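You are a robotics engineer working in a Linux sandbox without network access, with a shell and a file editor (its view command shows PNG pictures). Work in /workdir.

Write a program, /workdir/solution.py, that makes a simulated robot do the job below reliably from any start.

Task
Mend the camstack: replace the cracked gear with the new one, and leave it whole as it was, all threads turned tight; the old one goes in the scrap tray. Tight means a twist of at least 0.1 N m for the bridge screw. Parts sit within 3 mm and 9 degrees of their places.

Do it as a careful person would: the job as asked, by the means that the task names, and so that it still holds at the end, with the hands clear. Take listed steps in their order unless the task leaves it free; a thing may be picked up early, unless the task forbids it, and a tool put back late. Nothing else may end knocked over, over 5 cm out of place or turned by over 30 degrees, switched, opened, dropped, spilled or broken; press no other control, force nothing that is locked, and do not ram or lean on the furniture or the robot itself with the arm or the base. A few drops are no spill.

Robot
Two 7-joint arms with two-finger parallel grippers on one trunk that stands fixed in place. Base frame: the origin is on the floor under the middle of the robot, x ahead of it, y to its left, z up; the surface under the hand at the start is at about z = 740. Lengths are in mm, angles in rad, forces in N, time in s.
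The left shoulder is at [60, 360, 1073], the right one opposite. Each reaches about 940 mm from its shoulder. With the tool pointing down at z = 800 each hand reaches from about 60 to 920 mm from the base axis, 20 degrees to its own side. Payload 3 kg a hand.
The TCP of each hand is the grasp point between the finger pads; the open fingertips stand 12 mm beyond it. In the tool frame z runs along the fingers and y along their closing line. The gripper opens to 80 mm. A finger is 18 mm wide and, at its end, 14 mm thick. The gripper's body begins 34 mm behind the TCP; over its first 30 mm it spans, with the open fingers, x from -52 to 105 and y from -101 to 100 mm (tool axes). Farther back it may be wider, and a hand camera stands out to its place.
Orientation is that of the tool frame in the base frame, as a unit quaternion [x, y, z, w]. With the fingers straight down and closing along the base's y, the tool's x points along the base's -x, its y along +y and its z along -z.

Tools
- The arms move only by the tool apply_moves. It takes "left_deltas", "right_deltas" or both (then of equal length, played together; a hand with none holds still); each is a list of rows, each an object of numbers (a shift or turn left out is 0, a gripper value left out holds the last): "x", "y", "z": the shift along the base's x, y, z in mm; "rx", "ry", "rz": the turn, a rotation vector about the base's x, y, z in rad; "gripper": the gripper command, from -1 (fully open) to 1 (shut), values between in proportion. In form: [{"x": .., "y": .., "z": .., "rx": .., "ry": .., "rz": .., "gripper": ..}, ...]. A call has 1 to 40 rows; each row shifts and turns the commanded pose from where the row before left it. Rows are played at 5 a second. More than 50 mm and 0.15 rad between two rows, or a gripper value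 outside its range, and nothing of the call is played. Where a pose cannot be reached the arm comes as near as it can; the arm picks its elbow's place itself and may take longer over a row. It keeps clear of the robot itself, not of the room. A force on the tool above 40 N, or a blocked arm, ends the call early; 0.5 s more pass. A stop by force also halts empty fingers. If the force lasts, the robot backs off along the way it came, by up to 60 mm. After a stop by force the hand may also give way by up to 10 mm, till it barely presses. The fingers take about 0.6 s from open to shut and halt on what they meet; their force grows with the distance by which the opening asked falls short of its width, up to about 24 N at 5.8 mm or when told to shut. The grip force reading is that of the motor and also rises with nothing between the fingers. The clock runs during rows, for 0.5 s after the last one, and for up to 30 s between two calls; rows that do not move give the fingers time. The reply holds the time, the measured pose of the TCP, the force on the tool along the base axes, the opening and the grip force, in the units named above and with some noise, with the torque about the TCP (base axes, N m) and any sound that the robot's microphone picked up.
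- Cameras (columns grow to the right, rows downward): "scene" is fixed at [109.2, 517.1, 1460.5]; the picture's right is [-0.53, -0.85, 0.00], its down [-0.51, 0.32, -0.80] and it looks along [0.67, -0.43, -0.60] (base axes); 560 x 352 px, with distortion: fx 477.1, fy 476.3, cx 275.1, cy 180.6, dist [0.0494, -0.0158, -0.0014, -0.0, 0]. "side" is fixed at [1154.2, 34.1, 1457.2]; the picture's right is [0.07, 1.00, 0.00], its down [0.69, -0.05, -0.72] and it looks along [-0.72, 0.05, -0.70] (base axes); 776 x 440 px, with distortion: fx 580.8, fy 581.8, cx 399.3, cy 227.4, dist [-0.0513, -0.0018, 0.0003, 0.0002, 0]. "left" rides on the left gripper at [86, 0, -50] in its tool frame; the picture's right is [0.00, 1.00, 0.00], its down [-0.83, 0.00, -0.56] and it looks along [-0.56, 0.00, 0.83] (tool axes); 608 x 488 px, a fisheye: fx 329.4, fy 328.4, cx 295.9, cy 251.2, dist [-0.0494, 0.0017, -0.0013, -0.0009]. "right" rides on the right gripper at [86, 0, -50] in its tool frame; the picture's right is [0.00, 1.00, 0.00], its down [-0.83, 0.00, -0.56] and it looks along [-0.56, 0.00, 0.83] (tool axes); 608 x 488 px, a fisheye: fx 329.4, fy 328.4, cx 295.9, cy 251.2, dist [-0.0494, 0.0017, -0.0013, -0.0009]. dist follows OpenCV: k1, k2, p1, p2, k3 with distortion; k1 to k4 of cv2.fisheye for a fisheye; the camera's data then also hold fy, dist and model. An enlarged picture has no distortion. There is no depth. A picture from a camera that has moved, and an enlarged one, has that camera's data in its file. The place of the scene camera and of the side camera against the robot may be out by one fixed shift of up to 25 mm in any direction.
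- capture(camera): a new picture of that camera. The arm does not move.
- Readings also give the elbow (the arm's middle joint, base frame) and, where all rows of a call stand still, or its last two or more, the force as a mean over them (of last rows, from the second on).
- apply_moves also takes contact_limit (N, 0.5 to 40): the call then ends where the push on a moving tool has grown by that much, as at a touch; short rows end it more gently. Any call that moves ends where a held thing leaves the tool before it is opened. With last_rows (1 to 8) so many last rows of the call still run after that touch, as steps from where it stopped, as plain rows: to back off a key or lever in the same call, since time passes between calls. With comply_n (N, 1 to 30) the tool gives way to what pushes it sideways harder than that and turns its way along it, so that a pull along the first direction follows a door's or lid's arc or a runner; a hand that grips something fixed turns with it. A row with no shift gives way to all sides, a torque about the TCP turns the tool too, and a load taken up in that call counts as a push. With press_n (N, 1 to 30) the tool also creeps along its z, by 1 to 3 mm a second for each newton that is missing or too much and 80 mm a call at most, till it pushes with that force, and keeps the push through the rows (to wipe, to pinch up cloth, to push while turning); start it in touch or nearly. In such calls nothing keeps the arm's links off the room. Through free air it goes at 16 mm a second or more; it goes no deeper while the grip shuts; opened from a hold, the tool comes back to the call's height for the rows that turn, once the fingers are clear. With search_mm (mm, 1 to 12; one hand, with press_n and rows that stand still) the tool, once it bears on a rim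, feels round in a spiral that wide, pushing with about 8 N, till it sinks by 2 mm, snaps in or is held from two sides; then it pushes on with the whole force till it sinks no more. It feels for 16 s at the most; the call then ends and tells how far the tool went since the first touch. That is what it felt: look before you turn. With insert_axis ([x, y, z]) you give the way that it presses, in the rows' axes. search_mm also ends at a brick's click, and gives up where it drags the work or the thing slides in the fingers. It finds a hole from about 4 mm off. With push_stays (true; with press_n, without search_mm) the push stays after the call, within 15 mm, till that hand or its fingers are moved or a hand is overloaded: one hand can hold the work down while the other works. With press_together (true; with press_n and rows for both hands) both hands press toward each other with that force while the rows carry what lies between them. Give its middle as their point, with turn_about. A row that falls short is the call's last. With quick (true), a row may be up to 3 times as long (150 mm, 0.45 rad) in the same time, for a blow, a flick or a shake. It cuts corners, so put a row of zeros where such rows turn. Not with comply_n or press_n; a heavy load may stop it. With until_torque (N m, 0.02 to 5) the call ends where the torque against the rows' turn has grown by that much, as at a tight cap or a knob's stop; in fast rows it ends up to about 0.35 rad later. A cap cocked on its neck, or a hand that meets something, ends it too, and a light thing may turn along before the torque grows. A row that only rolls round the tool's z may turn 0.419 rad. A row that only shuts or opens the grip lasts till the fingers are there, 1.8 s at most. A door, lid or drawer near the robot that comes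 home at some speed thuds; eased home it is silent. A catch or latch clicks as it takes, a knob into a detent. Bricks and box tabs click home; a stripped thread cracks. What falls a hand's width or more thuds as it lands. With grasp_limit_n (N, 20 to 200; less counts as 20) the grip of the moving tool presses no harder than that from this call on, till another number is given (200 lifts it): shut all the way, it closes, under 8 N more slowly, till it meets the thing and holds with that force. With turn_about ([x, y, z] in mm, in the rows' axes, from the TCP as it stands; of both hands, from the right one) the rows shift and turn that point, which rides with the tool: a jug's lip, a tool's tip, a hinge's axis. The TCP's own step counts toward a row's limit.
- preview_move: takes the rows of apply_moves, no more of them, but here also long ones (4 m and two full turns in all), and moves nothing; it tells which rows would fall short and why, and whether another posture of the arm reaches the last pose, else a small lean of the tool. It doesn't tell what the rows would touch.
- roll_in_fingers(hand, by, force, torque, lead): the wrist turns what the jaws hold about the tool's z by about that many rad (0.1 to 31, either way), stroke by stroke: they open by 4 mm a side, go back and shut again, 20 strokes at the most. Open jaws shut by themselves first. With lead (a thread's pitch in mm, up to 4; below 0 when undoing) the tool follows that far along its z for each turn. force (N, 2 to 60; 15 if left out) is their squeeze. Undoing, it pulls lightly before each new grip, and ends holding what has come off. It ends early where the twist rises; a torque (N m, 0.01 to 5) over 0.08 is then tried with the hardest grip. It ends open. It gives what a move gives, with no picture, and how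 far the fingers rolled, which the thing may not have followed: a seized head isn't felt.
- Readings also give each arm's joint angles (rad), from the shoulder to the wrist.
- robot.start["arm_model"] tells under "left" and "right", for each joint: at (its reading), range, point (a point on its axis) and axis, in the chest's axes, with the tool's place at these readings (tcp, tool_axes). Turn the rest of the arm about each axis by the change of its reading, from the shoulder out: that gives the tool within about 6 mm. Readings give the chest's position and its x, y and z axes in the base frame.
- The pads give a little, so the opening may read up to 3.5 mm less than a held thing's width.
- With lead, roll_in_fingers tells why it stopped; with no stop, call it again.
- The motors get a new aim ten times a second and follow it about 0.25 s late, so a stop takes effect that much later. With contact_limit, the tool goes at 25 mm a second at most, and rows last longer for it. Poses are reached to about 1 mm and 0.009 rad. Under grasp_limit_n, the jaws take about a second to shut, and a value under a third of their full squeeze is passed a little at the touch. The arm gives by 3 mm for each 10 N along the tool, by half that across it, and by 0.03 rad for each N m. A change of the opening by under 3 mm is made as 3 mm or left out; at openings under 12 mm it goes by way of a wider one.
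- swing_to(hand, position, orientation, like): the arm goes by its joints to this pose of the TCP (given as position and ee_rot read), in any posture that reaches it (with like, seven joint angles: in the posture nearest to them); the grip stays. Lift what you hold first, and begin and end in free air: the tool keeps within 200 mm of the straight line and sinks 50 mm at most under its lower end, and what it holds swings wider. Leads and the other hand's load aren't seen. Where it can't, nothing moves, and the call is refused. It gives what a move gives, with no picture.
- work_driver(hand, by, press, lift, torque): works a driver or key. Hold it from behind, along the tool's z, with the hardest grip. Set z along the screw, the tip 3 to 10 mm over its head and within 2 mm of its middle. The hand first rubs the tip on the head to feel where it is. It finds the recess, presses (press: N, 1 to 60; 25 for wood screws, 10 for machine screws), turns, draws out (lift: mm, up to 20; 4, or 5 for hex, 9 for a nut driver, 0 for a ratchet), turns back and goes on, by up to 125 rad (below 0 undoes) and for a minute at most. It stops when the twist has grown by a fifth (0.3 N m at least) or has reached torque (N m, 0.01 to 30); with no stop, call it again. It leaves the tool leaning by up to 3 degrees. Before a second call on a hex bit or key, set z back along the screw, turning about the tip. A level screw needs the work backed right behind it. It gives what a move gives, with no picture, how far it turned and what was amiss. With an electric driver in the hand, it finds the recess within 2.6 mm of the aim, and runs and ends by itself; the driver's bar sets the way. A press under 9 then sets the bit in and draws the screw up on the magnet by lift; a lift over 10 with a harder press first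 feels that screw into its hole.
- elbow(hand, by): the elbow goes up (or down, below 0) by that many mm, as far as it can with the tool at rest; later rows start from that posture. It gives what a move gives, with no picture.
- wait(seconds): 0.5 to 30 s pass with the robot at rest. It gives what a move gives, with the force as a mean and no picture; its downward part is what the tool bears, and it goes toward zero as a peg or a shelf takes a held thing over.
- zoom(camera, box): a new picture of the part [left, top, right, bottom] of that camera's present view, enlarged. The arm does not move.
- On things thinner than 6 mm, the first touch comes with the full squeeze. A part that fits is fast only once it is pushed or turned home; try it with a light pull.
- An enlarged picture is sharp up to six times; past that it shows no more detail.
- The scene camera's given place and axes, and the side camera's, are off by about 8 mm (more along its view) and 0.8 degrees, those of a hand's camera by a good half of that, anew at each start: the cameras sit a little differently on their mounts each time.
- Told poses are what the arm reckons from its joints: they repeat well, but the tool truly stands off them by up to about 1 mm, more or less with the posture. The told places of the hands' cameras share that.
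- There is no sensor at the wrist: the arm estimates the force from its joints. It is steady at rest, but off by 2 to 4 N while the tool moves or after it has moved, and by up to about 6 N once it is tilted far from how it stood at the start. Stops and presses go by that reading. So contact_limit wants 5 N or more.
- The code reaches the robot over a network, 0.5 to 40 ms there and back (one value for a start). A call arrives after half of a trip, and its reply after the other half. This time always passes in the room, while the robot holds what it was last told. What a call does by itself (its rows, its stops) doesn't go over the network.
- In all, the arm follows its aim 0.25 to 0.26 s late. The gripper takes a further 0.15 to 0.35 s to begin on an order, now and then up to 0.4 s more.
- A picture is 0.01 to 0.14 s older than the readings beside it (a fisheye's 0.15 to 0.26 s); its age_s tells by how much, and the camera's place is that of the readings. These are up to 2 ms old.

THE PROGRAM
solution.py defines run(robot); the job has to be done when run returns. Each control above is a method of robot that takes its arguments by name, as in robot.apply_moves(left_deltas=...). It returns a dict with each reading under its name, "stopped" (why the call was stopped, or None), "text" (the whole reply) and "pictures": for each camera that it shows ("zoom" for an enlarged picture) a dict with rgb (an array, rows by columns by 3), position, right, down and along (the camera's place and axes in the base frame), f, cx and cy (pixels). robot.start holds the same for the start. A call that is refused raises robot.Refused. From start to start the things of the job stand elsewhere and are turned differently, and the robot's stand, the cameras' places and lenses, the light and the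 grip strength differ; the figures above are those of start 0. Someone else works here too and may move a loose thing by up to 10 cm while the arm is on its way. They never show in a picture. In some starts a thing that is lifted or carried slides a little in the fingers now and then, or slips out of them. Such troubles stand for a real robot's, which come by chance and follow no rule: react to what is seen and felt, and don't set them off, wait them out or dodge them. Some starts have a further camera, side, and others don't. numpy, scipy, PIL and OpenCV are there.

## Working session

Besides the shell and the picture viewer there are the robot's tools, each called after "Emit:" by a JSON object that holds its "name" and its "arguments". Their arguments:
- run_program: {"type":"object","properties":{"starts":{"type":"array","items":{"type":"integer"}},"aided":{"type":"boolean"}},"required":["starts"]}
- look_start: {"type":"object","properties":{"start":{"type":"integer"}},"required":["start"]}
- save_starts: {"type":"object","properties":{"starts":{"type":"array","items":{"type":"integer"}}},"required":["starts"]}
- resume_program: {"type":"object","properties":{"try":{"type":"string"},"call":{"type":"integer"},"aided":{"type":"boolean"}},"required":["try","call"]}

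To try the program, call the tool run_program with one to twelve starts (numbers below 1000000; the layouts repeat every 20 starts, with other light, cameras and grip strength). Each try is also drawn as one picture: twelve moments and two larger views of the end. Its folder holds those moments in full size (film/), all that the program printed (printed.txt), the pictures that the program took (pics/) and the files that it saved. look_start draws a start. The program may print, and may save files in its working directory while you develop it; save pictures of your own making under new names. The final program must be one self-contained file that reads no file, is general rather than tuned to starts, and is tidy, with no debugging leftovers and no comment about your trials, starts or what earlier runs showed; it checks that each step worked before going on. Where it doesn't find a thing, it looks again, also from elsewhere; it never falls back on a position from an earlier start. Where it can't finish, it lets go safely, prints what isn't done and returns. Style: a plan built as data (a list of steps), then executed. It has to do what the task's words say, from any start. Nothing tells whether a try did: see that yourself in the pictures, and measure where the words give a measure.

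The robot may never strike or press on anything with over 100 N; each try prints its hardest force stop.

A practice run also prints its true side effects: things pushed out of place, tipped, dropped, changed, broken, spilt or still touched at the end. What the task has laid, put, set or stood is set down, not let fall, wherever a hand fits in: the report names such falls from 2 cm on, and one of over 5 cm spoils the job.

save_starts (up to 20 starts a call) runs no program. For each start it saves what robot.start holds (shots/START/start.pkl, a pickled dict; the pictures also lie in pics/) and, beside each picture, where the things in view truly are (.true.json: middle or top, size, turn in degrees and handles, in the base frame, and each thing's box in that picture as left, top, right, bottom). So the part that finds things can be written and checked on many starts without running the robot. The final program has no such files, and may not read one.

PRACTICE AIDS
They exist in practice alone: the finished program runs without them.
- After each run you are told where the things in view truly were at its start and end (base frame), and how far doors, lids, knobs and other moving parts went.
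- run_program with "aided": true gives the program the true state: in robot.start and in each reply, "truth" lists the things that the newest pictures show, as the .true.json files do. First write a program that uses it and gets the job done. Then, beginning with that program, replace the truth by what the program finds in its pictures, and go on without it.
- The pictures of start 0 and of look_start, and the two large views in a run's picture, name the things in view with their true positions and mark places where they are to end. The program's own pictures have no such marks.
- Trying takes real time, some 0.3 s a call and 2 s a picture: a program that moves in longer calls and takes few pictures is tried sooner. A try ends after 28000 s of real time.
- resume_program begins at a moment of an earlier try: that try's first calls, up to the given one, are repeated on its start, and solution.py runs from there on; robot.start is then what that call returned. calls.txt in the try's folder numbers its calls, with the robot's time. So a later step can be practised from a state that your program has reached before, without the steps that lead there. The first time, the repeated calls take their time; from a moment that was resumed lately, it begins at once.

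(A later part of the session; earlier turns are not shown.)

```bash
cd /workdir; cat src/a_head* src/b_shapes*
```

```text
"""Mend the camstack: swap its cracked gear for the new one and screw it together again.

The left hand does the assembly and turns the screws. The right hand fetches the
screwdriver and moves whatever lies beyond the left hand's reach. Things are found by
matching their edges in the pictures of the hand cameras, which are first calibrated on the
finger pads and the camstack. Lengths are in mm, angles in rad, and a pose is a 4 x 4 matrix.
"""
from collections import Counter
from dataclasses import dataclass, field, replace
from functools import cached_property
from itertools import product
from math import acos, atan2, ceil, cos, hypot, pi, radians, sin

import cv2
import numpy as np
from scipy.optimize import least_squares
from scipy.spatial.transform import Rotation


class Failed(Exception):
    """A step could not be done."""


class Lost(Failed):
    """A thing could not be found, so there is no use in trying the step again."""


def best(pairs):
    """Of pairs (rating, choice), the choice that is rated highest; None if none has a rating."""
    return max((pair for pair in pairs if pair[0] is not None), key=lambda pair: pair[0], default=(0, None))[1]


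# ---------------------------------------------------------------- geometry

UP = np.array([0.0, 0.0, 1.0])
FINGERS_DOWN = np.diag([-1.0, 1.0, -1.0, 1.0])


def pose(position=(0, 0, 0), turn=(0, 0, 0)):
    """The pose with this position and rotation vector."""
    result = np.eye(4)
    result[:3, :3] = Rotation.from_rotvec(turn).as_matrix()
    result[:3, 3] = position
    return result


def flat_pose(position, yaw=0.0):
    return pose(position, (0, 0, yaw))


def tool_pose(position, yaw, lean=(0, 0)):
    """Fingers down, turned by yaw, then leaning along the level vector lean by its length."""
    return pose(position, (lean[1], -lean[0], 0)) @ flat_pose((0, 0, 0), yaw) @ FINGERS_DOWN


def yaw_and_lean(tool):
    """The inverse of tool_pose."""
    along = tool[:3, 2]
    level = hypot(along[0], along[1])
    lean = along[:2] * atan2(level, -along[2]) / max(level, 1e-9)
    return yaw_of(pose(turn=(-lean[1], lean[0], 0)) @ tool @ FINGERS_DOWN), lean


def yaw_of(frame):
    return atan2(frame[1, 0], frame[0, 0])


def inverse(frame):
    return np.linalg.inv(frame)


def carry(frame, points):
    """Points given in a frame, in the axes that the frame is given in."""
    return np.asarray(points, float) @ frame[:3, :3].T + frame[:3, 3]


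def shifted(frame, by):
    return pose(by) @ frame


def at_height(frame, z):
    return shifted(frame, UP * (z - frame[2, 3]))


def turn_between(first, second):
    return Rotation.from_matrix(second[:3, :3] @ first[:3, :3].T).as_rotvec()


def heading(angle):
    return np.array([cos(angle), sin(angle)])


def wrap(angle, period=2 * pi):
    return (angle + period / 2) % period - period / 2


def norm(vectors):
    return np.linalg.norm(vectors, axis=-1)


def unit(vectors):
    return vectors / np.maximum(norm(vectors), 1e-9)[..., None]


# ---------------------------------------------------------------- what the things look like

# Colours as logarithms against the mat's: (red - green, blue - green), and a range of brightness.
COLOURS = {
    "mat": ((-0.01, 0.0), (-0.6, 0.3)),
    "white": ((-0.02, 0.09), (-0.25, 0.6)),
    "steel": ((-0.06, 0.12), (-0.9, 0.3)),
    "black": ((0.0, 0.07), (-2.5, -0.75)),
    "teal": ((-0.22, 0.19), (-1.4, -0.4)),
    "red": ((0.6, 0.09), (-1.6, 0.0)),
    "orange": ((0.28, -0.25), (-1.2, 0.2)),
    "yellow": ((0.1, -0.55), (-1.0, 0.2)),
    "green": ((-0.35, -0.15), (-1.4, 0.0)),
    "blue": ((-0.22, 0.58), (-1.4, 0.0)),
    "wood": ((0.33, -0.1), (-1.4, -0.4)),
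}
ALWAYS, NEAR_SIDE, FAR_SIDE = 0, 1, -1


@dataclass(eq=False)
class Shape:
    """A thing in its own frame.

    Each row of edges holds a point, the edge's direction, and the side from which it is seen (or
    zeros). Each row of profile holds x, radius and direction of a body that is round about the x
    axis. patches are points of known colour and solids are boxes (low corner, high corner).
    """
    name: str
    edges: np.ndarray
    patches: dict
    solids: list
    grain: float                # the smallest detail that can be trusted
    period: float = 2 * pi      # it looks the same when turned by this
    yaw_step: float = 0.17      # its colours tell its yaw to about this
    profile: np.ndarray = None
    lying: np.ndarray = field(default_factory=pose)   # its pose on the table
    mounted: object = None      # the shape that shows of it on the shaft
    below: np.ndarray = None    # the edges that show from underneath
    blank: object = None        # a plain round shape that fits it at every yaw
    tumbles: list = ()          # the turns about its middle with which it may come to rest after a fall
    tip: tuple = (0, 0, 0)      # the point of it that is aimed when it is held from behind,
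    tip_shape: object = None    # and what then shows there, about that point in the tool's axes

    @cached_property
    def corners(self):
        return np.array([(x, y, z) for low, high in self.solids
                         for x in (low[0], high[0]) for y in (low[1], high[1]) for z in (low[2], high[2])], float)

    @cached_property
    def middle(self):
        return (self.corners.min(axis=0) + self.corners.max(axis=0)) / 2

    @cached_property
    def cell(self):
        """The step in which its place is tried after a fall."""
        return min(2.5, np.ptp(self.corners) / 16)

    @cached_property
    def footprint(self):
        return np.vstack([self.corners, self.edges[:, :3]])

    @cached_property
    def flip(self):
        """The pose in its own frame in which it lies upside down."""
        return pose(2 * self.middle, (pi, 0, 0))

    def yaws(self, sweep):
        """The yaws within sweep at which its colours have to be tried."""
        count = int(sweep / self.yaw_step)
        return np.arange(-count, count + 1) * self.yaw_step

    def seen_from(self, eye):
        """The points and directions of the edges that show to an eye in the thing's frame."""
        edges = self.edges if self.below is None or eye[2] > self.middle[2] else self.below
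        if self.profile is not None:
            edges = np.vstack([edges, contour(self.profile, eye)])
        points, along, facing = np.split(edges, 3, axis=1)
        seen = ((facing * (eye - points)).sum(axis=1) >= 0) & in_sight(points, eye, self.solids)
        return points[seen], along[seen]


def in_sight(points, eye, solids):
    """For each point, whether none of the boxes hides it from the eye."""
    seen = np.ones(len(points), bool)
    for low, high in solids:
        ends = np.array([np.add(low, 1.0) - points, np.subtract(high, 1.0) - points]) / (eye - points + 1e-9)
        enters, leaves = ends.min(axis=0).max(axis=1), ends.max(axis=0).min(axis=1)
        seen &= (enters > leaves) | (enters < 0)
    return seen


def contour(profile, eye):
    """Edge rows for the outline that a round body shows to an eye."""
    x, radius, dx, dr = np.split(profile, 4, axis=1)
    axis, toward = np.array([1.0, 0, 0]), unit(eye * (0, 1, 1))
    cosine = (radius + dr / dx * (eye[0] - x)) / (eye @ toward)
    sine = np.sqrt(np.maximum(1 - cosine ** 2, 0))
    rows = []
    for side in (1, -1):
        outward = cosine * toward + side * sine * np.cross(axis, toward)
        points = x * axis + radius * outward
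        along = unit(np.cross(dx * outward - dr * axis, eye - points))
        rows.append(np.c_[points, along, 0 * points][sine[:, 0] > 0])
    return np.vstack(rows)


def spread(corners, spacing):
    """Evenly spaced points along an open polyline, with its direction at each."""
    corners = np.array(corners, float)
    sides = np.diff(corners, axis=0)
    run = np.r_[0, np.cumsum(norm(sides))]
    count = max(1, round(run[-1] / spacing))
    stations = (np.arange(count) + 0.5) * run[-1] / count
    side = np.searchsorted(run, stations) - 1
    return corners[side] + unit(sides[side]) * (stations - run[side])[:, None], unit(sides[side])


def line(corners, spacing, seen=ALWAYS):
    """Edge rows of a polyline that runs anticlockwise round the thing."""
    points, along = spread(corners, spacing)
    return np.c_[points, along, seen * np.cross(along, UP)]


def both_sides(corners, spacing):
    """Edge rows of a polyline and of its mirror image in y."""
    return np.vstack([line(np.multiply(corners, (1, side, 1)), spacing) for side in (1, -1)])


def turned(corners, spacing):
    """Profile rows of a polyline of (x, radius)."""
    points = spread(corners, spacing)[0]
    return np.c_[points, unit(np.gradient(points, axis=0))]


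def band(x, radius, spacing):
    """Edge rows of a border between two colours that runs round the x axis."""
    rows = line(ring(radius, x), spacing, NEAR_SIDE)
    return np.roll(rows.reshape(-1, 3, 3), 1, axis=2).reshape(-1, 9)


def rectangle(x, y, z):
    """A closed polyline round the ranges x and y; a single number stands for plus and minus."""
    (x0, x1), (y0, y1) = [v if isinstance(v, tuple) else (-v, v) for v in (x, y)]
    return [(x0, y0, z), (x1, y0, z), (x1, y1, z), (x0, y1, z), (x0, y0, z)]


def ring(radius, z, count=48, half=pi):
    """A polyline round the z axis, from -half to half; radius is a number or a function of the angle."""
    angles = np.linspace(-half, half, count + 1)
    radii = radius(angles) if callable(radius) else radius
    return np.c_[radii * np.cos(angles), radii * np.sin(angles), np.full(count + 1, z)]


def box(x, y, z):
    return tuple(zip(*[v if isinstance(v, tuple) else (-v, v) for v in (x, y, z)]))


def lobes(count, top, foot, inner, outer, phase=0.0):
    """The radius of a toothed disc; top and foot are a tooth's half widths in degrees."""
    return lambda angles: np.interp(np.degrees(abs(wrap(angles - radians(phase), 2 * pi / count))),
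                                    (top, foot), (outer, inner))


def rotated(rows, frame):
    """Edge rows carried into another frame."""
    return (rows.reshape(-1, 3) @ frame[:3, :3].T).reshape(-1, 9) + np.r_[frame[:3, 3], np.zeros(6)]


def turns(xs, ys, zs):
    """Every turn about y, then x, then z by one each of these angles (degrees)."""
    return [pose(turn=Rotation.from_euler("yxz", angles, degrees=True).as_rotvec()) for angles in product(ys, xs, zs)]


def rim(radius, z, seen=ALWAYS):
    return line(ring(radius, z, 720), 0.9, seen)


def disc(name, colour, height, upper, lower):
    """A cam or gear with its chamfered square hole; upper and lower are edge rows with that face up."""
    hole = [line(rectangle(6.25, 6.25, height), 0.6), line(rectangle(5.3, 5.3, height - 1), 0.6, FAR_SIDE)]
    patches = {colour: np.vstack([ring(19, height, 10)[1:], ring(10.5, height, 4)[1:]]), "mat": ring(42, 0, 12)[1:]}
    solids = [box(x, y, (0, height)) for x, y in ((26, 11), (20, 20), (11, 26))]
    shape = Shape(name, np.vstack(upper + hole), patches, solids, 0.3, pi / 2, pi / 2)
    radius = norm(upper[0][:, :2]).mean()
    plain = np.vstack([line(ring(radius, height - 1), 2.5), line(ring(radius, 1), 4, NEAR_SIDE)])
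    tilts = [pose(turn=(*acos(upright) * heading(2.4 * number), 0))
             for number, upright in enumerate(np.linspace(1, 0, 100))]
    return replace(shape, mounted=replace(shape, edges=upper[0]), below=rotated(np.vstack(lower + hole), shape.flip),
                   blank=replace(shape, edges=plain, below=rotated(plain, shape.flip), grain=1.0), tumbles=tilts)


def cam(name, colour, radius):
    """A cam has a round hub on its lower face."""
    lower = [rim(radius, CAM_HEIGHT - HUB_HEIGHT), rim(radius, 0, NEAR_SIDE), line(ring(14, CAM_HEIGHT), 0.6)]
    return disc(name, colour, CAM_HEIGHT, [rim(radius, CAM_HEIGHT), rim(radius, HUB_HEIGHT, NEAR_SIDE)], lower)


def gear(name, colour):
    """A gear's teeth slant, so they stand differently to the hole on its two faces."""
    points, along = spread([(26, 0, GEAR_HEIGHT), (26, -2.3, 0)], 3)
    crest = np.c_[points, along, unit(points * (1, 0, 0))]
    faces = [[rim(lobes(32, 1.4, 4.2, 23.2, 26, phase), GEAR_HEIGHT),
              *[rotated(crest, flat_pose((0, 0, 0), radians(phase + side + 11.25 * tooth)))
                for tooth in range(32) for side in (-1.4, 1.4)]] for phase in (4.2, 0.8)]
    return disc(name, colour, GEAR_HEIGHT, *faces)


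CAM_HEIGHT, GEAR_HEIGHT, HUB_HEIGHT = 11.0, 14.0, 3.0
CAMS = [cam("blue cam", "blue", lambda a: 23.2 + 1.8 * np.cos(8 * a)),
        cam("green cam", "green", lobes(4, 6.5, 17.5, 21.4, 25)),
        cam("yellow cam", "yellow", lambda a: 21.4 + 3.6 * abs(np.cos(2 * a))),
        cam("red cam", "red", lobes(12, 4.9, 10.1, 21.4, 25))]
GEARS = NEW_GEAR, OLD_GEAR = gear("new gear", "white"), gear("cracked gear", "orange")

# In the camstack's frame x points away from its label, y along the bridge, z up from the table.
GEAR_SEAT, BRIDGE_SEAT, BRIDGE_HEIGHT, SCREW_Y, HEAD_HEIGHT = 24.0, 83.0, 8.0, 52.0, 4.0
BRIDGE_TOP = BRIDGE_SEAT + BRIDGE_HEIGHT
SHOULDER = 82.0   # here the square shaft ends in a round pin


def bridge_edges(z):
    return np.vstack([line(rectangle(11, 64, z + BRIDGE_HEIGHT), 2), line(rectangle(11, 64, z), 3, NEAR_SIDE),
                      line(ring(4, z + BRIDGE_HEIGHT), 1)])


FRAME = Shape("camstack's frame", None, {},
              [box(50, 85, (0, 7.5)), box(13, 106, (0, 6)), box(33, 70, (0, 20)), box(11, 11, (0, GEAR_SEAT)),
               box(5, 5, (0, BRIDGE_TOP)), *[box(10, (y - 10, y + 10), (0, BRIDGE_SEAT)) for y in (-SCREW_Y, SCREW_Y)]], 0)
CAMSTACK = Shape("camstack",
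                 np.vstack([line(rectangle(50, 85, 6.6), 4, FAR_SIDE), line(rectangle(50, 85, 1.5), 4, NEAR_SIDE),
                            line(rectangle((-47.7, -36.3), 45.1, 8.4), 2), bridge_edges(BRIDGE_SEAT)]),
                 {"teal": [(x, y, 6) for x in (-38, 0, 38) for y in (-77, 77)] + [(-38, y, 6) for y in (-58, 58)],
                  "mat": [(-58, y, 0) for y in (-70, -25, 25, 70)] + [(x, y, 0) for x in (-32, 32) for y in (-96, 96)],
                  "blue": [(x, 0, 82) for x in (-17, 17)]},
                 [*FRAME.solids, box(25, 25, (0, BRIDGE_SEAT)), box(11, 64, (0, BRIDGE_TOP))], 0.5)
BRIDGE = Shape("bridge", bridge_edges(0),
               {"steel": [(x, y, 8) for x in (-6, 6) for y in (-59, -36, -15, 15, 36, 59)],
                "mat": [(x, y, 0) for x in (-23, 23) for y in (-50, 0, 50)] + [(0, -76, 0), (0, 76, 0)]},
               [box(11, 64, (0, BRIDGE_HEIGHT))], 0.4, pi, below=rotated(bridge_edges(0), pose(UP * 8, (pi, 0, 0))),
               tumbles=turns(range(-40, 41, 8), range(-80, 81, 20), range(-12, 13, 3)))

# The ends of the wide open fingers with their pads, in the tool frame.
PADS = Shape("finger pads", np.vstack([both_sides(edge, 0.4) for edge in (
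    [(9, 41, 9.3), (9, 53, 9.3)], [(9, 49.1, 8.5), (9, 49.1, -5)], [(9, 53.9, 8.5), (9, 53.9, -5)],
    [(9, 56, -7), (9, 65.6, -21)], [(8, 48, -5.7), (-8, 48, -5.7)], [(-9, 41, -5.8), (-9, 47.5, -5.8)])]),
             {}, [box(9, y, (-5, 9)) for y in ((-54, -41), (41, 54))], 0.3)

# The screwdriver points along its x axis, and lies on its handle with the tip down.
DRIVER_END = 102.0
HANDLE = [(-102, 2), (-101, 7.5), (-98, 12), (-93, 15), (-86, 16), (-48, 16), (-38, 15.3), (-23, 12.5), (-16, 12),
          (-7, 12.8), (-2, 11.8), (0.6, 9), (1.5, 4)]
BIT = Shape("bit", np.vstack([both_sides([(0, 2.9, -10), (0, 2.9, -4.2), (0, 2.5, -3), (0, 0.6, -0.3)], 0.3),
                              both_sides([(2.6, 0, -3), (0.7, 0.55, -0.4)], 0.3),
                              both_sides([(0, 2.9, -30), (0, 2.9, -16)], 2), line(ring(2.9, -16), 0.35, NEAR_SIDE)]),
            {}, [box(2, 2, (-30, -4))], 0.2)
DRIVER = Shape("screwdriver", np.vstack([band(-23.3, 12.5, 2), band(88, 2.8, 1.5)]),
               {"black": [(x, y, 8) for x in (-75, -55, -35) for y in (-5, 5)],
                "red": [(x, y, 6) for x in (-96, -15, -5) for y in (-5, 5)],
                "mat": [(x, y, -15) for x in (-75, -10, 30) for y in (-32, 32)]},
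               [box((-102, 1.5), 17, 16), box((1.5, 102), 3, 3)], 1.0, yaw_step=0.12,
               profile=np.vstack([turned(HANDLE, 1.8), turned([(10, 2.8), (88, 2.8)], 8),
                                  turned([(88, 2.8), (97.5, 2.8), (100, 2), (102, 0.3)], 1.5)]),
               tumbles=turns([0], range(-24, 29, 4), range(-12, 13, 2)),
               lying=pose((0, 0, 13.5), (0, 0.07, 0)), tip=(DRIVER_END, 0, 0), tip_shape=BIT)

# A screw stands on its tip, and of a standing one only the head shows.
SCREW_LENGTH, PITCH = 17.0, 1.0
HELD_SCREW = Shape("held screw", np.vstack([line(ring(4.5, -17), 0.5), line(ring(5.5, -12.9, half=0.9), 0.6),
                                            both_sides([(0, 3, -9), (0, 3, -0.7)], 0.5),
                                            line(ring(3, -0.7), 0.3, NEAR_SIDE)]),
                   {}, [box(4.6, 4.6, (-17, -13)), box(2, 2, (-13, 0))], 0.2)
SCREWS = [Shape(name, np.vstack([line(ring(4.5, 17), 0.4), line(ring(5.5, 12.9), 0.6, NEAR_SIDE)]),
                {}, [box(4.6, 4.6, (0, SCREW_LENGTH))], 0.2, tip_shape=HELD_SCREW)
          for name in ("left screw", "right screw")]
# A fallen screw points along its x axis, like the screwdriver.
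FALLEN_SCREW = Shape("fallen screw", np.vstack([band(-8.5, 4.5, 0.7), band(-4.5, 5.5, 0.7), band(8.2, 2.7, 0.7)]),
                     {}, [box((-8.5, -4.5), 4.6, 4.6), box((-4.5, 8.5), 2.5, 2.5)], 0.3,
                     profile=np.vstack([turned([(-8.5, 4.5), (-7.5, 5.5), (-4.5, 5.5)], 0.4),
                                        turned([(-4, 2.9), (7.8, 2.9)], 0.5)]),
                     tumbles=turns([0], [12], range(0, 360, 10)) + turns([0], [-88], [0]),
                     lying=pose((0, 0, 4.5), (0, 0.21, 0)))

TRAY_FLOOR, TRAY_RIM = 4.0, 28.0
TRAY = Shape("scrap tray", np.vstack([line(rectangle(55, 50, TRAY_RIM - 1), 4, FAR_SIDE),
                                      line(rectangle(52, 47, TRAY_RIM - 1), 4, NEAR_SIDE)]),
             {"red": spread(rectangle(47, 42, TRAY_RIM), 22)[0], "mat": spread(rectangle(72, 67, 10), 35)[0]},
             [box(55, 50, (0, 2))] + [box(55, y, (0, TRAY_RIM)) for y in ((-50, -47), (47, 50))]
             + [box(x, 50, (0, TRAY_RIM)) for x in ((-55, -52), (52, 55))], 1.2, pi, pi)
BLOCK_HEIGHT, BLOCK_HOLE = 11.0, 20.0
BLOCK = Shape("screw block", np.vstack([line(rectangle(40, 20, BLOCK_HEIGHT), 2), line(rectangle(40, 20, 0), 2, NEAR_SIDE),
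                                        *[line(ring(3.5, BLOCK_HEIGHT) + (x, 0, 0), 1.5) for x in (-BLOCK_HOLE, BLOCK_HOLE)]]),
              {"wood": spread(rectangle(33, 13, 11), 20)[0], "mat": spread(rectangle(53, 33, 5), 30)[0]},
              [box(40, 20, (0, BLOCK_HEIGHT))], 0.5, pi)

# The leaflet stands on its lower edge and leans back along its x axis.
LEAFLET = Shape("leaflet", line([(100, 210, 198), (0, 210, 0), (0, -210, 0), (100, -210, 198)], 8),
                {"white": [(6, y, 12) for y in range(-195, 196, 39)]
                          + [(z / 2, y, z) for y in (-202, 202) for z in (30, 60, 90)],
                 "mat": [(-9, y, 0) for y in range(-195, 196, 39)] + [(x, y, 0) for x in (5, 30) for y in (-222, 222)]},
                [box((z / 2 - 5, 193), 212, (z, z + 22)) for z in range(0, 264, 22)], 2.0, yaw_step=0.07)
```

```bash
cd /workdir; cat src/c_view*
```

```text
# ---------------------------------------------------------------- pictures

def told_pose(picture):
    """The pose that a picture's data give for its camera."""
    axes = np.column_stack([picture[name] for name in ("right", "down", "along")])
    return pose(picture["position"], Rotation.from_matrix(axes).as_rotvec())


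@dataclass
class View:
    """A hand camera's picture, with the tool's pose and opening and the camera's pose in the tool frame."""
    picture: dict
    tool: np.ndarray
    opening: float
    mount: np.ndarray

    @property
    def rgb(self):
        return self.picture["rgb"]

    @cached_property
    def camera(self):
        return self.tool @ self.mount

    @property
    def eye(self):
        return self.camera[:3, 3]

    def past_fingers(self, points):
        """For each point in the base frame, whether it shows beside the fingers."""
        solids = [box(10, tuple(sorted(side * (self.opening / 2 + np.array(y)))), z) for side in (1, -1)
                  for y, z in (((-1, 15), (-7, 10.5)), ((7, 22), (-16, -5)), ((12, 27), (-34, -14)))]
        return in_sight(carry(inverse(self.tool), points), self.mount[:3, 3], solids)

    def project(self, points):
        """The pixels (column, row) of points in the base frame."""
        local = (np.asarray(points, float) - self.eye) @ self.camera[:3, :3]
        lens = self.picture
        if lens.get("model") == "fisheye":
            radius = np.maximum(norm(local[..., :2]), 1e-9)
            angle = np.minimum(np.arctan2(radius, local[..., 2]), 1.4)
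            scale = angle * np.polyval([*lens["dist"][::-1], 1], angle ** 2) / radius
        else:
            scale = 1 / np.maximum(local[..., 2], 1e-3)
        focal = np.array([lens["f"], lens.get("fy", lens["f"])])
        return local[..., :2] * scale[..., None] * focal + [lens["cx"], lens["cy"]]


def logarithm(rgb):
    return np.log(rgb.astype(np.float32) + 8)


def blurred(image, sigma):
    return cv2.GaussianBlur(image, (0, 0), sigma)


def sample(image, pixels, outside=0.0):
    """The image's values at an array of pixels with two leading axes."""
    return cv2.remap(image, pixels.astype(np.float32), None, cv2.INTER_LINEAR, borderValue=(outside,) * 4)


def grid(xs, ys, z):
    return np.stack(np.broadcast_arrays(np.asarray(xs)[:, None], np.asarray(ys)[None, :], z), axis=-1)


def likeness(view, mat, colour):
    """For each pixel, from 0 to 1, how well it has the named colour; mat is the mat's own."""
    tint, (darkest, brightest) = COLOURS[colour]
    image = blurred(logarithm(view.rgb), 1.0) - mat
    chroma, light = image[..., ::2] - image[..., 1:2], image.mean(axis=2)
    tint = np.array(tint, np.float32)
    strength = np.clip(chroma @ tint / (tint @ tint), 0.8, 1.8)
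    miss = norm(chroma - strength[..., None] * tint) / (0.045 + 0.15 * norm(tint))
    return np.exp(-miss ** 2 - ((light - np.clip(light, darkest, brightest)) / 0.15) ** 2).astype(np.float32)


def colour_score(view, maps, shape, yaw, places):
    """How well the shape's patches agree with the picture at each place of a grid."""
    score = 1.0
    for colour, points in shape.patches.items():
        points = carry(flat_pose((0, 0, 0), yaw) @ shape.lying, points)
        score = score * np.mean([sample(maps[colour], view.project(places + point)) for point in points], axis=0)
    return score ** (1 / len(shape.patches))


def candidates(view, maps, shape, places, yaws, count):
    """The poses on a grid of places at which the colours fit best, with their scores."""
    scores = np.array([blurred(colour_score(view, maps, shape, yaw, places), 0.7) for yaw in yaws])
    found = []
    for _ in range(count):
        turn, i, j = np.unravel_index(scores.argmax(), scores.shape)
        found.append((float(scores[turn, i, j]), flat_pose(places[i, j], yaws[turn]) @ shape.lying))
        scores[:, norm(places - places[i, j]) < 40] = 0
    return found


def specks(view, places, free, count):
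    """The free places of a fine grid at which something small is darker than all around it, with their scores."""
    step = norm(places[0, 1] - places[0, 0])
    light = blurred(sample(logarithm(view.rgb).mean(axis=2), view.project(places)), 2.5 / step)
    steps = np.arange(-18, 18.1, step)
    around = cv2.erode(light, np.uint8(abs(norm(grid(steps, steps, 0)) - 16) < step))
    scores, found = 2 * (around - light) * free, []
    for _ in range(count):
        place = places[np.unravel_index(scores.argmax(), scores.shape)]
        found.append((float(scores.max()), pose(place)))
        scores[norm(places - place) < 20] = 0
    return found


def edge_field(view, sigma):
    """Each pixel's edge direction as a doubled angle, of length near 1 on a clear edge."""
    image = blurred(logarithm(view.rgb), sigma)
    slope = (cv2.Sobel(image, -1, 1, 0) + 1j * cv2.Sobel(image, -1, 0, 1)) * sigma / 8
    edges = (slope ** 2).sum(axis=2) / ((abs(slope) ** 2).sum(axis=2) + 0.025 ** 2)
    return np.dstack([edges.real, edges.imag]).astype(np.float32)


def outline(view, shape, place):
    """The shape's visible edge points in its own frame, their pixels, and the edges' normals there."""
    points, along = shape.seen_from(carry(inverse(place), view.eye))
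    if shape is not PADS:
        seen = view.past_fingers(carry(place, points))
        if seen.mean() > 0.3:
            points, along = points[seen], along[seen]
    pixels = view.project(carry(place, points))
    normals = unit(view.project(carry(place, points + 0.1 * along)) - pixels) @ [[0, 1], [-1, 0]]
    return points, pixels, normals


def pixels_per_mm(view, place):
    return view.picture["f"] / norm(place[:3, 3] - view.eye)


def edge_score(edges, pixels, normals):
    doubled = np.c_[normals[:, 0] ** 2 - normals[:, 1] ** 2, 2 * normals[:, 0] * normals[:, 1]]
    return np.einsum("ijk,jk->i", sample(edges, pixels), doubled) / len(normals)


def support(view, shape, place):
    """From 0 to 1, how much of the shape's outline the picture shows at this pose."""
    _, pixels, normals = outline(view, shape, place)
    edges = edge_field(view, max(1.2, 0.7 * shape.grain * pixels_per_mm(view, place)))
    return float(edge_score(edges, pixels[None], normals)[0])


def search(view, shape, guess, reach, swing, axes=np.eye(3)[:2]):
    """The pose within reach (along two axes) and swing (about z) of guess whose edges fit best."""
    cell = max(2 * shape.grain, reach / 25)
    edges = edge_field(view, max(1.2, 0.6 * cell * pixels_per_mm(view, guess)))
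    steps = np.arange(-ceil(reach / cell), ceil(reach / cell) + 1) * cell
    shifts = grid(steps, steps, 0)[..., :2].reshape(-1, 2) @ axes
    count = ceil(swing * abs(shape.corners[:, :2]).max() / cell / 1.3)
    best = (-1.0, guess)
    for yaw in np.linspace(-swing, swing, 2 * count + 1):
        place = guess @ flat_pose((0, 0, 0), yaw)
        points, _, normals = outline(view, shape, place)
        scores = edge_score(edges, view.project(carry(place, points) + shifts[:, None]), normals)
        if scores.max() > best[0]:
            best = (scores.max(), shifted(place, shifts[scores.argmax()]))
    return best[1]


def nearest_edges(view, shape, place, reach):
    """For each edge point of the shape, the clearest edge within reach along its normal."""
    points, pixels, normals = outline(view, shape, place)
    scale = pixels_per_mm(view, place)
    image = blurred(logarithm(view.rgb), max(1.0, 0.15 * reach * scale))
    offsets = np.linspace(-1, 1, 41) * max(reach * scale, 3.0)
    across = pixels[:, None] + offsets[:, None] * normals[:, None]
    slope = norm(sample(image, across + normals[:, None], np.nan) - sample(image, across - normals[:, None], np.nan))
    slope = np.nan_to_num(slope)
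    inner = slope[:, 1:-1]
    peaks = (inner > slope[:, :-2]) & (inner >= slope[:, 2:])
    worth = peaks * np.sqrt(inner) * np.exp(-(offsets[1:-1] / offsets[-1]) ** 2)
    index, rows = worth.argmax(axis=1) + 1, np.arange(len(points))
    before, peak, after = (slope[rows, index + k] for k in (-1, 0, 1))
    fine = np.clip((after - before) / (4 * peak - 2 * before - 2 * after + 1e-9), -0.5, 0.5)
    targets = pixels + (offsets[index] + fine * (offsets[1] - offsets[0]))[:, None] * normals
    weights = (worth.max(axis=1) > 0) * peak / (peak + 0.06) / scale
    return points, targets, normals * weights[:, None]


def fit(sightings, limits, reach):
    """The numbers, each of about its limit at most, with which the shapes' edges fit the pictures'.

    sightings turns the numbers into a list of (view, shape, pose). reach is how far the edges may
    be off at first, in grains.
    """
    def misses(values):
        scaled = np.concatenate([((view.project(carry(place, points)) - targets) * normals).sum(axis=1) / shape.grain
                                 for (view, shape, place), (points, targets, normals)
                                 in zip(sightings(values * limits), matches)]) / (0.3 * width)
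        return np.r_[np.sign(scaled) * np.sqrt(np.log1p(scaled ** 2)), values]

    values = np.zeros(len(limits))
    for width in np.geomspace(reach, 1.5, 3 + round(reach / 3)):
        matches = [nearest_edges(view, shape, place, width * shape.grain)
                   for view, shape, place in sightings(values * limits)]
        values = least_squares(misses, values, method="lm", max_nfev=200).x
    return values * limits


FLAT = (20, 20, 0, 0, 0, 0.3)


def step_pose(steps):
    return pose(steps[:3], steps[3:6])


def refine(views, shape, guess, freedom, reach=4):
    """The pose whose edges fit best; freedom says how far each shift and turn of guess may be off."""
    steps = fit(lambda steps: [(view, shape, guess @ step_pose(steps)) for view in views], freedom, reach)
    return guess @ step_pose(steps)


def rough_poses(views, shape, guesses):
    """The guesses, which have one middle, each shifted to where it fits all pictures best; the best come first."""
    cell = shape.cell
    steps = np.arange(-8, 9) * cell
    shifts = np.array([shift for shift in product(steps, steps, steps[2:-2]) if norm(shift) <= 9 * cell])
    middle = carry(guesses[0], shape.middle)
    scores = np.zeros((len(guesses), len(shifts)))
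    for view in views:
        edges = edge_field(view, 0.6 * cell * pixels_per_mm(view, guesses[0]))
        offsets = np.float32(view.project(middle + shifts) - view.project(middle))
        for row, guess in zip(scores, guesses):
            pixels, normals = [np.float32(v[::ceil(len(v) / 100)]) for v in outline(view, shape, guess)[1:]]
            row += edge_score(edges, pixels + offsets[:, None], normals)
    return [shifted(guesses[i], shifts[scores[i].argmax()]) for i in np.argsort(-scores.max(axis=1))]


def tumbled_poses(views, shape, centre):
    """Poses that fit two pictures for a thing that lies anyhow, with its middle near centre."""
    freedom = (20, 20, 20, 0.3 * (shape.profile is None), 0.3, 0.3)
    guesses = [centre @ turn @ pose(-shape.middle) for turn in shape.tumbles]
    places = rough_poses(views, shape.blank or shape, guesses)[:4]
    if shape.blank:
        places = [refine(views, shape.blank, place, (*freedom[:5], 0)) for place in places]
        places = [refine([view], shape, search(view, shape, side, 3, pi / 4, view.camera[:3, :2].T), freedom, 5)
                  for place in places for side in (place, place @ shape.flip) for view in views]
    return [refine(views, shape, place, freedom, 7) for place in places]


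def calibration(views, guess):
    """The camstack's pose and the camera's mount, from pictures that show the camstack and the finger pads."""
    def sightings(steps):
        moved = [replace(view, mount=view.mount @ step_pose(steps[6:])) for view in views]
        return [(view, CAMSTACK, guess @ step_pose(steps)) for view in moved] + [(view, PADS, view.tool) for view in moved]

    view, _, place = sightings(fit(sightings, (*FLAT, 3, 3, 3, 0.01, 0.01, 0.01), 8))[0]
    return place, view.mount
```

```bash
cd /workdir; cat src/d_hand*
```

```text
# ---------------------------------------------------------------- the hands

FINGERTIP = 12.3     # beyond the TCP
PALM = 34.0          # behind the TCP
PAD_GIVE = 1.2       # the opening reads this much less than a held thing's width
WRIST_BACK = 207.0   # the wrist's centre lies this far behind the TCP ...
WRIST_SIDE = 88.0    # ... and this far beside the tool's axis
ARM_LENGTH = 716.0   # from the shoulder to the wrist's centre, just short of full stretch
UPPER_ARM, FOREARM = 326.0, 393.0
FOREARM_CRANK = 0.21  # the forearm's axis stands this much steeper than the line from the elbow to the wrist
OVERLAP = 160.0      # each hand keeps within this of its own side
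YAW_RANGE = radians(155)

HAND_BODY = np.vstack([spread(outline, 12)[0] for outline in (
    rectangle(30, 100, -PALM), rectangle(15, 80, -PALM), rectangle(32, 102, -65), rectangle(32, 102, -95),
    rectangle((-52, 0), 20, -45), rectangle((0, 100), 18, -PALM - 3), rectangle((0, 107), 20, -65),
    ring(58, -130), ring(58, -170), ring(58, -210), ring(58, -260))])


def fingers(opening):
    """Points on the edges of both fingers, in the tool frame."""
    side = spread([(0, FINGERTIP), (14, FINGERTIP), (15, -6), (26, -20), (27, -PALM)], 5)[0]
    return np.array([(x, sign * (opening / 2 + y), z) for x in (-9, 9) for sign in (-1, 1)
                     for y, z in [(0, FINGERTIP), (14, FINGERTIP), *side]])


class Hand:
    """One arm with its gripper and camera, and what it holds."""

    def __init__(self, robot, name, readings):
        self.robot, self.name, self.readings = robot, name, readings
        self.side = 1 if name == "left" else -1
        self.shoulder = np.add(readings["chest position"], (60, 360 * self.side, 0))
        self.lens = robot.start["pictures"][name]
        self.mount = inverse(self.tool) @ told_pose(self.lens)
        self.first_posture = readings[name + "_joint angles"]
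        self.load = None     # the shape in the fingers,
        self.grip = None     # how it was taken,
        self.held = None     # and its pose in the tool frame

    @property
    def tool(self):
        turn = Rotation.from_quat(self.readings[self.name + "_ee_rot"]).as_rotvec()
        return pose(self.readings[self.name + "_position"], turn)

    @property
    def width(self):
        return self.readings[self.name + "_grip_width"]

    @property
    def tip(self):
        """The tip of the load, in the tool frame."""
        return carry(self.held, self.load.tip)

    @property
    def wide_open(self):
        """The opening at which the fingers hide least, unless they hold something."""
        return None if self.load else 80

    @property
    def hull(self):
        """Points all over the hand and its load, in the tool frame."""
        load = [carry(self.held, self.load.corners)] if self.load else []
        return np.vstack([HAND_BODY, fingers(self.width), *load])

    @property
    def parked(self):
        position = (480, 400 * self.side, 1060)
        return tool_pose(position, self.easy_yaw(position))

    def bearing(self, position):
        """The direction from the shoulder to a place."""
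        return atan2(position[1] - self.shoulder[1], position[0] - self.shoulder[0])

    def easy_yaw(self, position):
        """The yaw at which the wrist is in the middle of its range."""
        return self.bearing(position) - self.side * pi / 4

    def wrist_angle(self, tool):
        return wrap(yaw_and_lean(tool)[0] - self.easy_yaw(tool[:3, 3]))

    def spare_reach(self, tool):
        wrist = carry(inverse(tool), self.shoulder) + UP * WRIST_BACK
        return ARM_LENGTH - hypot(norm(wrist[:2]) - WRIST_SIDE, wrist[2])

    def reaches(self, tool):
        return self.spare_reach(tool) >= 0 and abs(self.wrist_angle(tool)) <= YAW_RANGE \
            and self.side * tool[1, 3] > -OVERLAP

    def wrist_bend(self, tool):
        """About how far the tool is from pointing along the forearm or above it, where the wrist flips over."""
        wrist, lean = carry(tool, -UP * WRIST_BACK), yaw_and_lean(tool)[1]
        out, up = norm((wrist - self.shoulder)[:2]) - WRIST_SIDE, wrist[2] - self.shoulder[2]
        span, bearing = hypot(out, up), self.bearing(wrist)
        forearm = atan2(out, -up) - acos(min(1, (FOREARM ** 2 + span ** 2 - UPPER_ARM ** 2) / (2 * FOREARM * span)))
        below = forearm - FOREARM_CRANK - lean @ heading(bearing)
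        return hypot(max(below, 0), lean @ heading(bearing + pi / 2)) + 0.7 * min(below, 0)

    def aimed(self, point, probe=(0, 0, 0), turn=0.0):
        """The pose that brings a point of the tool, probe, to point, as upright as the reach allows."""
        for lean in np.arange(0, 0.5, 0.005):
            tool = tool_pose((0, 0, 0), self.easy_yaw(point) + turn, lean * heading(self.bearing(point)))
            tool = shifted(tool, point - carry(tool, probe))
            if self.spare_reach(tool) >= 0:
                break
        return tool

    def path(self, start, goal, step=45.0):
        """Poses along the straight line; the wrist turns the way that keeps it in its range."""
        ends = [np.r_[tool[:3, 3], self.easy_yaw(tool[:3, 3]) + self.wrist_angle(tool), yaw_and_lean(tool)[1]]
                for tool in (start, goal)]
        change = ends[1] - ends[0]
        count = max(1, ceil(norm(change[:3]) / step), ceil((abs(change[3]) + norm(change[4:])) / 0.14))
        return [tool_pose(p[:3], p[3], p[4:]) for p in np.linspace(*ends, count + 1)]

    def call(self, control, **arguments):
        reply = getattr(self.robot, control)(**arguments)
        self.readings.update(reply)
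        return reply

    def play(self, rows, **options):
        return self.call("apply_moves", **{self.name + "_deltas": rows}, **options)

    def move(self, goal, step=45.0, opening=None, touch=None):
        """Go to goal. With touch (N), stop at a contact. Tells whether the hand got there."""
        path = self.path(self.tool, goal, step)
        rows = [dict(zip(("x", "y", "z", "rx", "ry", "rz"), map(float, (*(b - a)[:3, 3], *turn_between(a, b)))))
                for a, b in zip(path, path[1:])] + ([] if touch else [{}])
        if opening is not None:
            rows[0]["gripper"] = 1 - opening / 40
        for first in range(0, len(rows), 40):
            if self.play(rows[first:first + 40], **({"contact_limit": touch} if touch else {}))["stopped"]:
                return False
        return norm((self.tool - goal)[:3, 3]) < 6 and norm(turn_between(goal, self.tool)) < 0.05

    def swing(self, goal):
        """Go to goal by the joints, into a posture like the first one."""
        self.call("swing_to", hand=self.name, position=goal[:3, 3].tolist(), like=self.first_posture,
                  orientation=Rotation.from_matrix(goal[:3, :3]).as_quat().tolist())

    def unwind(self):
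        """Roll the wrist back to the middle of its range, the way it came."""
        turn = self.tool[:3, 2] * self.side * (self.readings[self.name + "_joint angles"][6] + pi / 4)
        self.play([dict(zip(("rx", "ry", "rz"), map(float, turn / 10)))] * 10 + [{}])

    def open_to(self, opening):
        self.play([{"gripper": 1 - opening / 40}, {}])

    def view(self, picture):
        return View(picture, self.tool, self.width, self.mount)

    def capture(self):
        return self.view(self.call("capture", camera=self.name)["pictures"][self.name])

    def zoom(self, points, margin):
        """An enlarged picture of the points and of margin (mm) around them."""
        whole = self.view(self.lens)
        pixels = whole.project(points)
        low, high = pixels.min(axis=0), pixels.max(axis=0)
        half = (high - low).max() / 2 + margin * self.lens["f"] / norm(points - whole.eye).min()
        if half > 200:
            return self.capture()
        half = max(half, 30)
        centre = np.clip((low + high) / 2, half, np.array(self.lens["rgb"].shape[1::-1]) - half)
        box = [int(v) for v in (*(centre - half), *(centre + half))]
        return self.view(self.call("zoom", camera=self.name, box=box)["pictures"]["zoom"])


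# ---------------------------------------------------------------- ways to take the things

@dataclass(eq=False)
class Grip:
    """The tool's pose in a thing's frame, what the fingers read on it, and how wide they open for it."""
    tool: np.ndarray
    width: float
    opening: float
    cost: float = 0.0   # counts against it where there is a choice


def side_grips(shape, yaws, pitches=(0,), ys=(0,), cost=0.0):
    """Grips on a flat thing. A pitch raises the camera's side, and the fingertips stay off the table."""
    grips = []
    for pitch, yaw, y in product(np.radians(pitches), np.radians(yaws), ys):
        outside = carry(flat_pose((0, 0, 0), -yaw), shape.edges[:, :3])
        width = 2 * outside[abs(outside[:, 0]) < 8, 1].max() - PAD_GIVE
        height = 1.8 + FINGERTIP * cos(pitch) + 9 * sin(pitch) if pitch else max(14.2, 2 * shape.middle[2] + 5.5)
        grips.append(Grip(flat_pose((0, y, height), yaw) @ pose(turn=(0, pitch, 0)) @ FINGERS_DOWN, width, width + 14, cost))
    return grips


def from_below(shape, grips):
    """The same grips on a thing that lies upside down."""
    return [replace(grip, tool=shape.flip @ grip.tool) for grip in grips]


def nearest_grip(place, grips, tool):
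    """The grip on a thing at place that turns the hand least from how it is turned at tool."""
    return min(grips, key=lambda grip: norm(turn_between(place @ grip.tool, tool)))


def driver_grips(xs, yaws, rolls, width, opening):
    """Grips across the lying screwdriver, drawn back till the fingertips stay off the table."""
    grips = []
    for roll, x, yaw in product(np.radians(rolls), xs, np.radians(yaws)):
        tool = pose((x, 0, 0), (roll, 0, 0)) @ flat_pose((0, 0, 0), yaw) @ FINGERS_DOWN
        lowest = carry(DRIVER.lying @ tool, fingers(opening))[:, 2].min()
        grips.append(Grip(tool @ pose((0, 0, min(0, lowest - 1.2) / cos(roll))), width, opening))
    return grips


def grip_from_behind(shape, height):
    """Takes a part that lies too deep on the shaft for the palm: leaning, between the two posts."""
    width = FITTING_GRIPS[shape][0].width
    return Grip(tool_pose((-7, 0, height), pi, (radians(40), 0)), width, width + 4)


ALL_ROUND = range(0, 360, 15)
SHAFT_GRIPS = driver_grips([20], [0], [0], 5, 24) + driver_grips([20], [0], [6, -6, 12, -12, 17, -17], 5, 18)
WORKING_GRIP = Grip(pose((PALM - DRIVER_END, 0, 0), (0, pi / 2, 0)), 33, 54)
SCREW_GRIP = Grip(pose(UP * (SCREW_LENGTH + 6.5)) @ FINGERS_DOWN, 9.5, 20)
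# These leave the head free; with the first, the camera is on the tip's side.
SHANK_GRIPS = [Grip(inverse(FALLEN_SCREW.lying) @ tool_pose((9, 0, FINGERTIP + 0.3), yaw), 5.3, 16) for yaw in (pi, 0)]
# The first of a part's fitting grips brings it back to the shaft turned as it was.
FITTING_GRIPS = {BRIDGE: side_grips(BRIDGE, [-90]) + side_grips(BRIDGE, [90], cost=12),
                 **{gear: side_grips(gear, ALL_ROUND) for gear in GEARS},
                 **{cam: side_grips(cam, [-90]) + side_grips(cam, [0, 90, 180], cost=12) for cam in CAMS}}
TURNING_GRIPS = {part: from_below(part, FITTING_GRIPS[part]) for part in (*CAMS, *GEARS)}
DISC_GRIPS = {**{gear: side_grips(gear, ALL_ROUND, range(0, 41, 5)) for gear in GEARS},
              **{cam: side_grips(cam, range(0, 360, 45), range(0, 46, 15)) for cam in CAMS}}
ANY_GRIPS = {DRIVER: SHAFT_GRIPS + driver_grips([-55, -72], [0, 180], [0, 8, -8, 16, -16, 21, -21, 25, -25], 33, 44),
             FALLEN_SCREW: SHANK_GRIPS,
             BRIDGE: side_grips(BRIDGE, [-90, 90], range(0, 46, 15), (0, 28, -28, 54, -54)),
             **{part: grips + from_below(part, grips) for part, grips in DISC_GRIPS.items()}}
```

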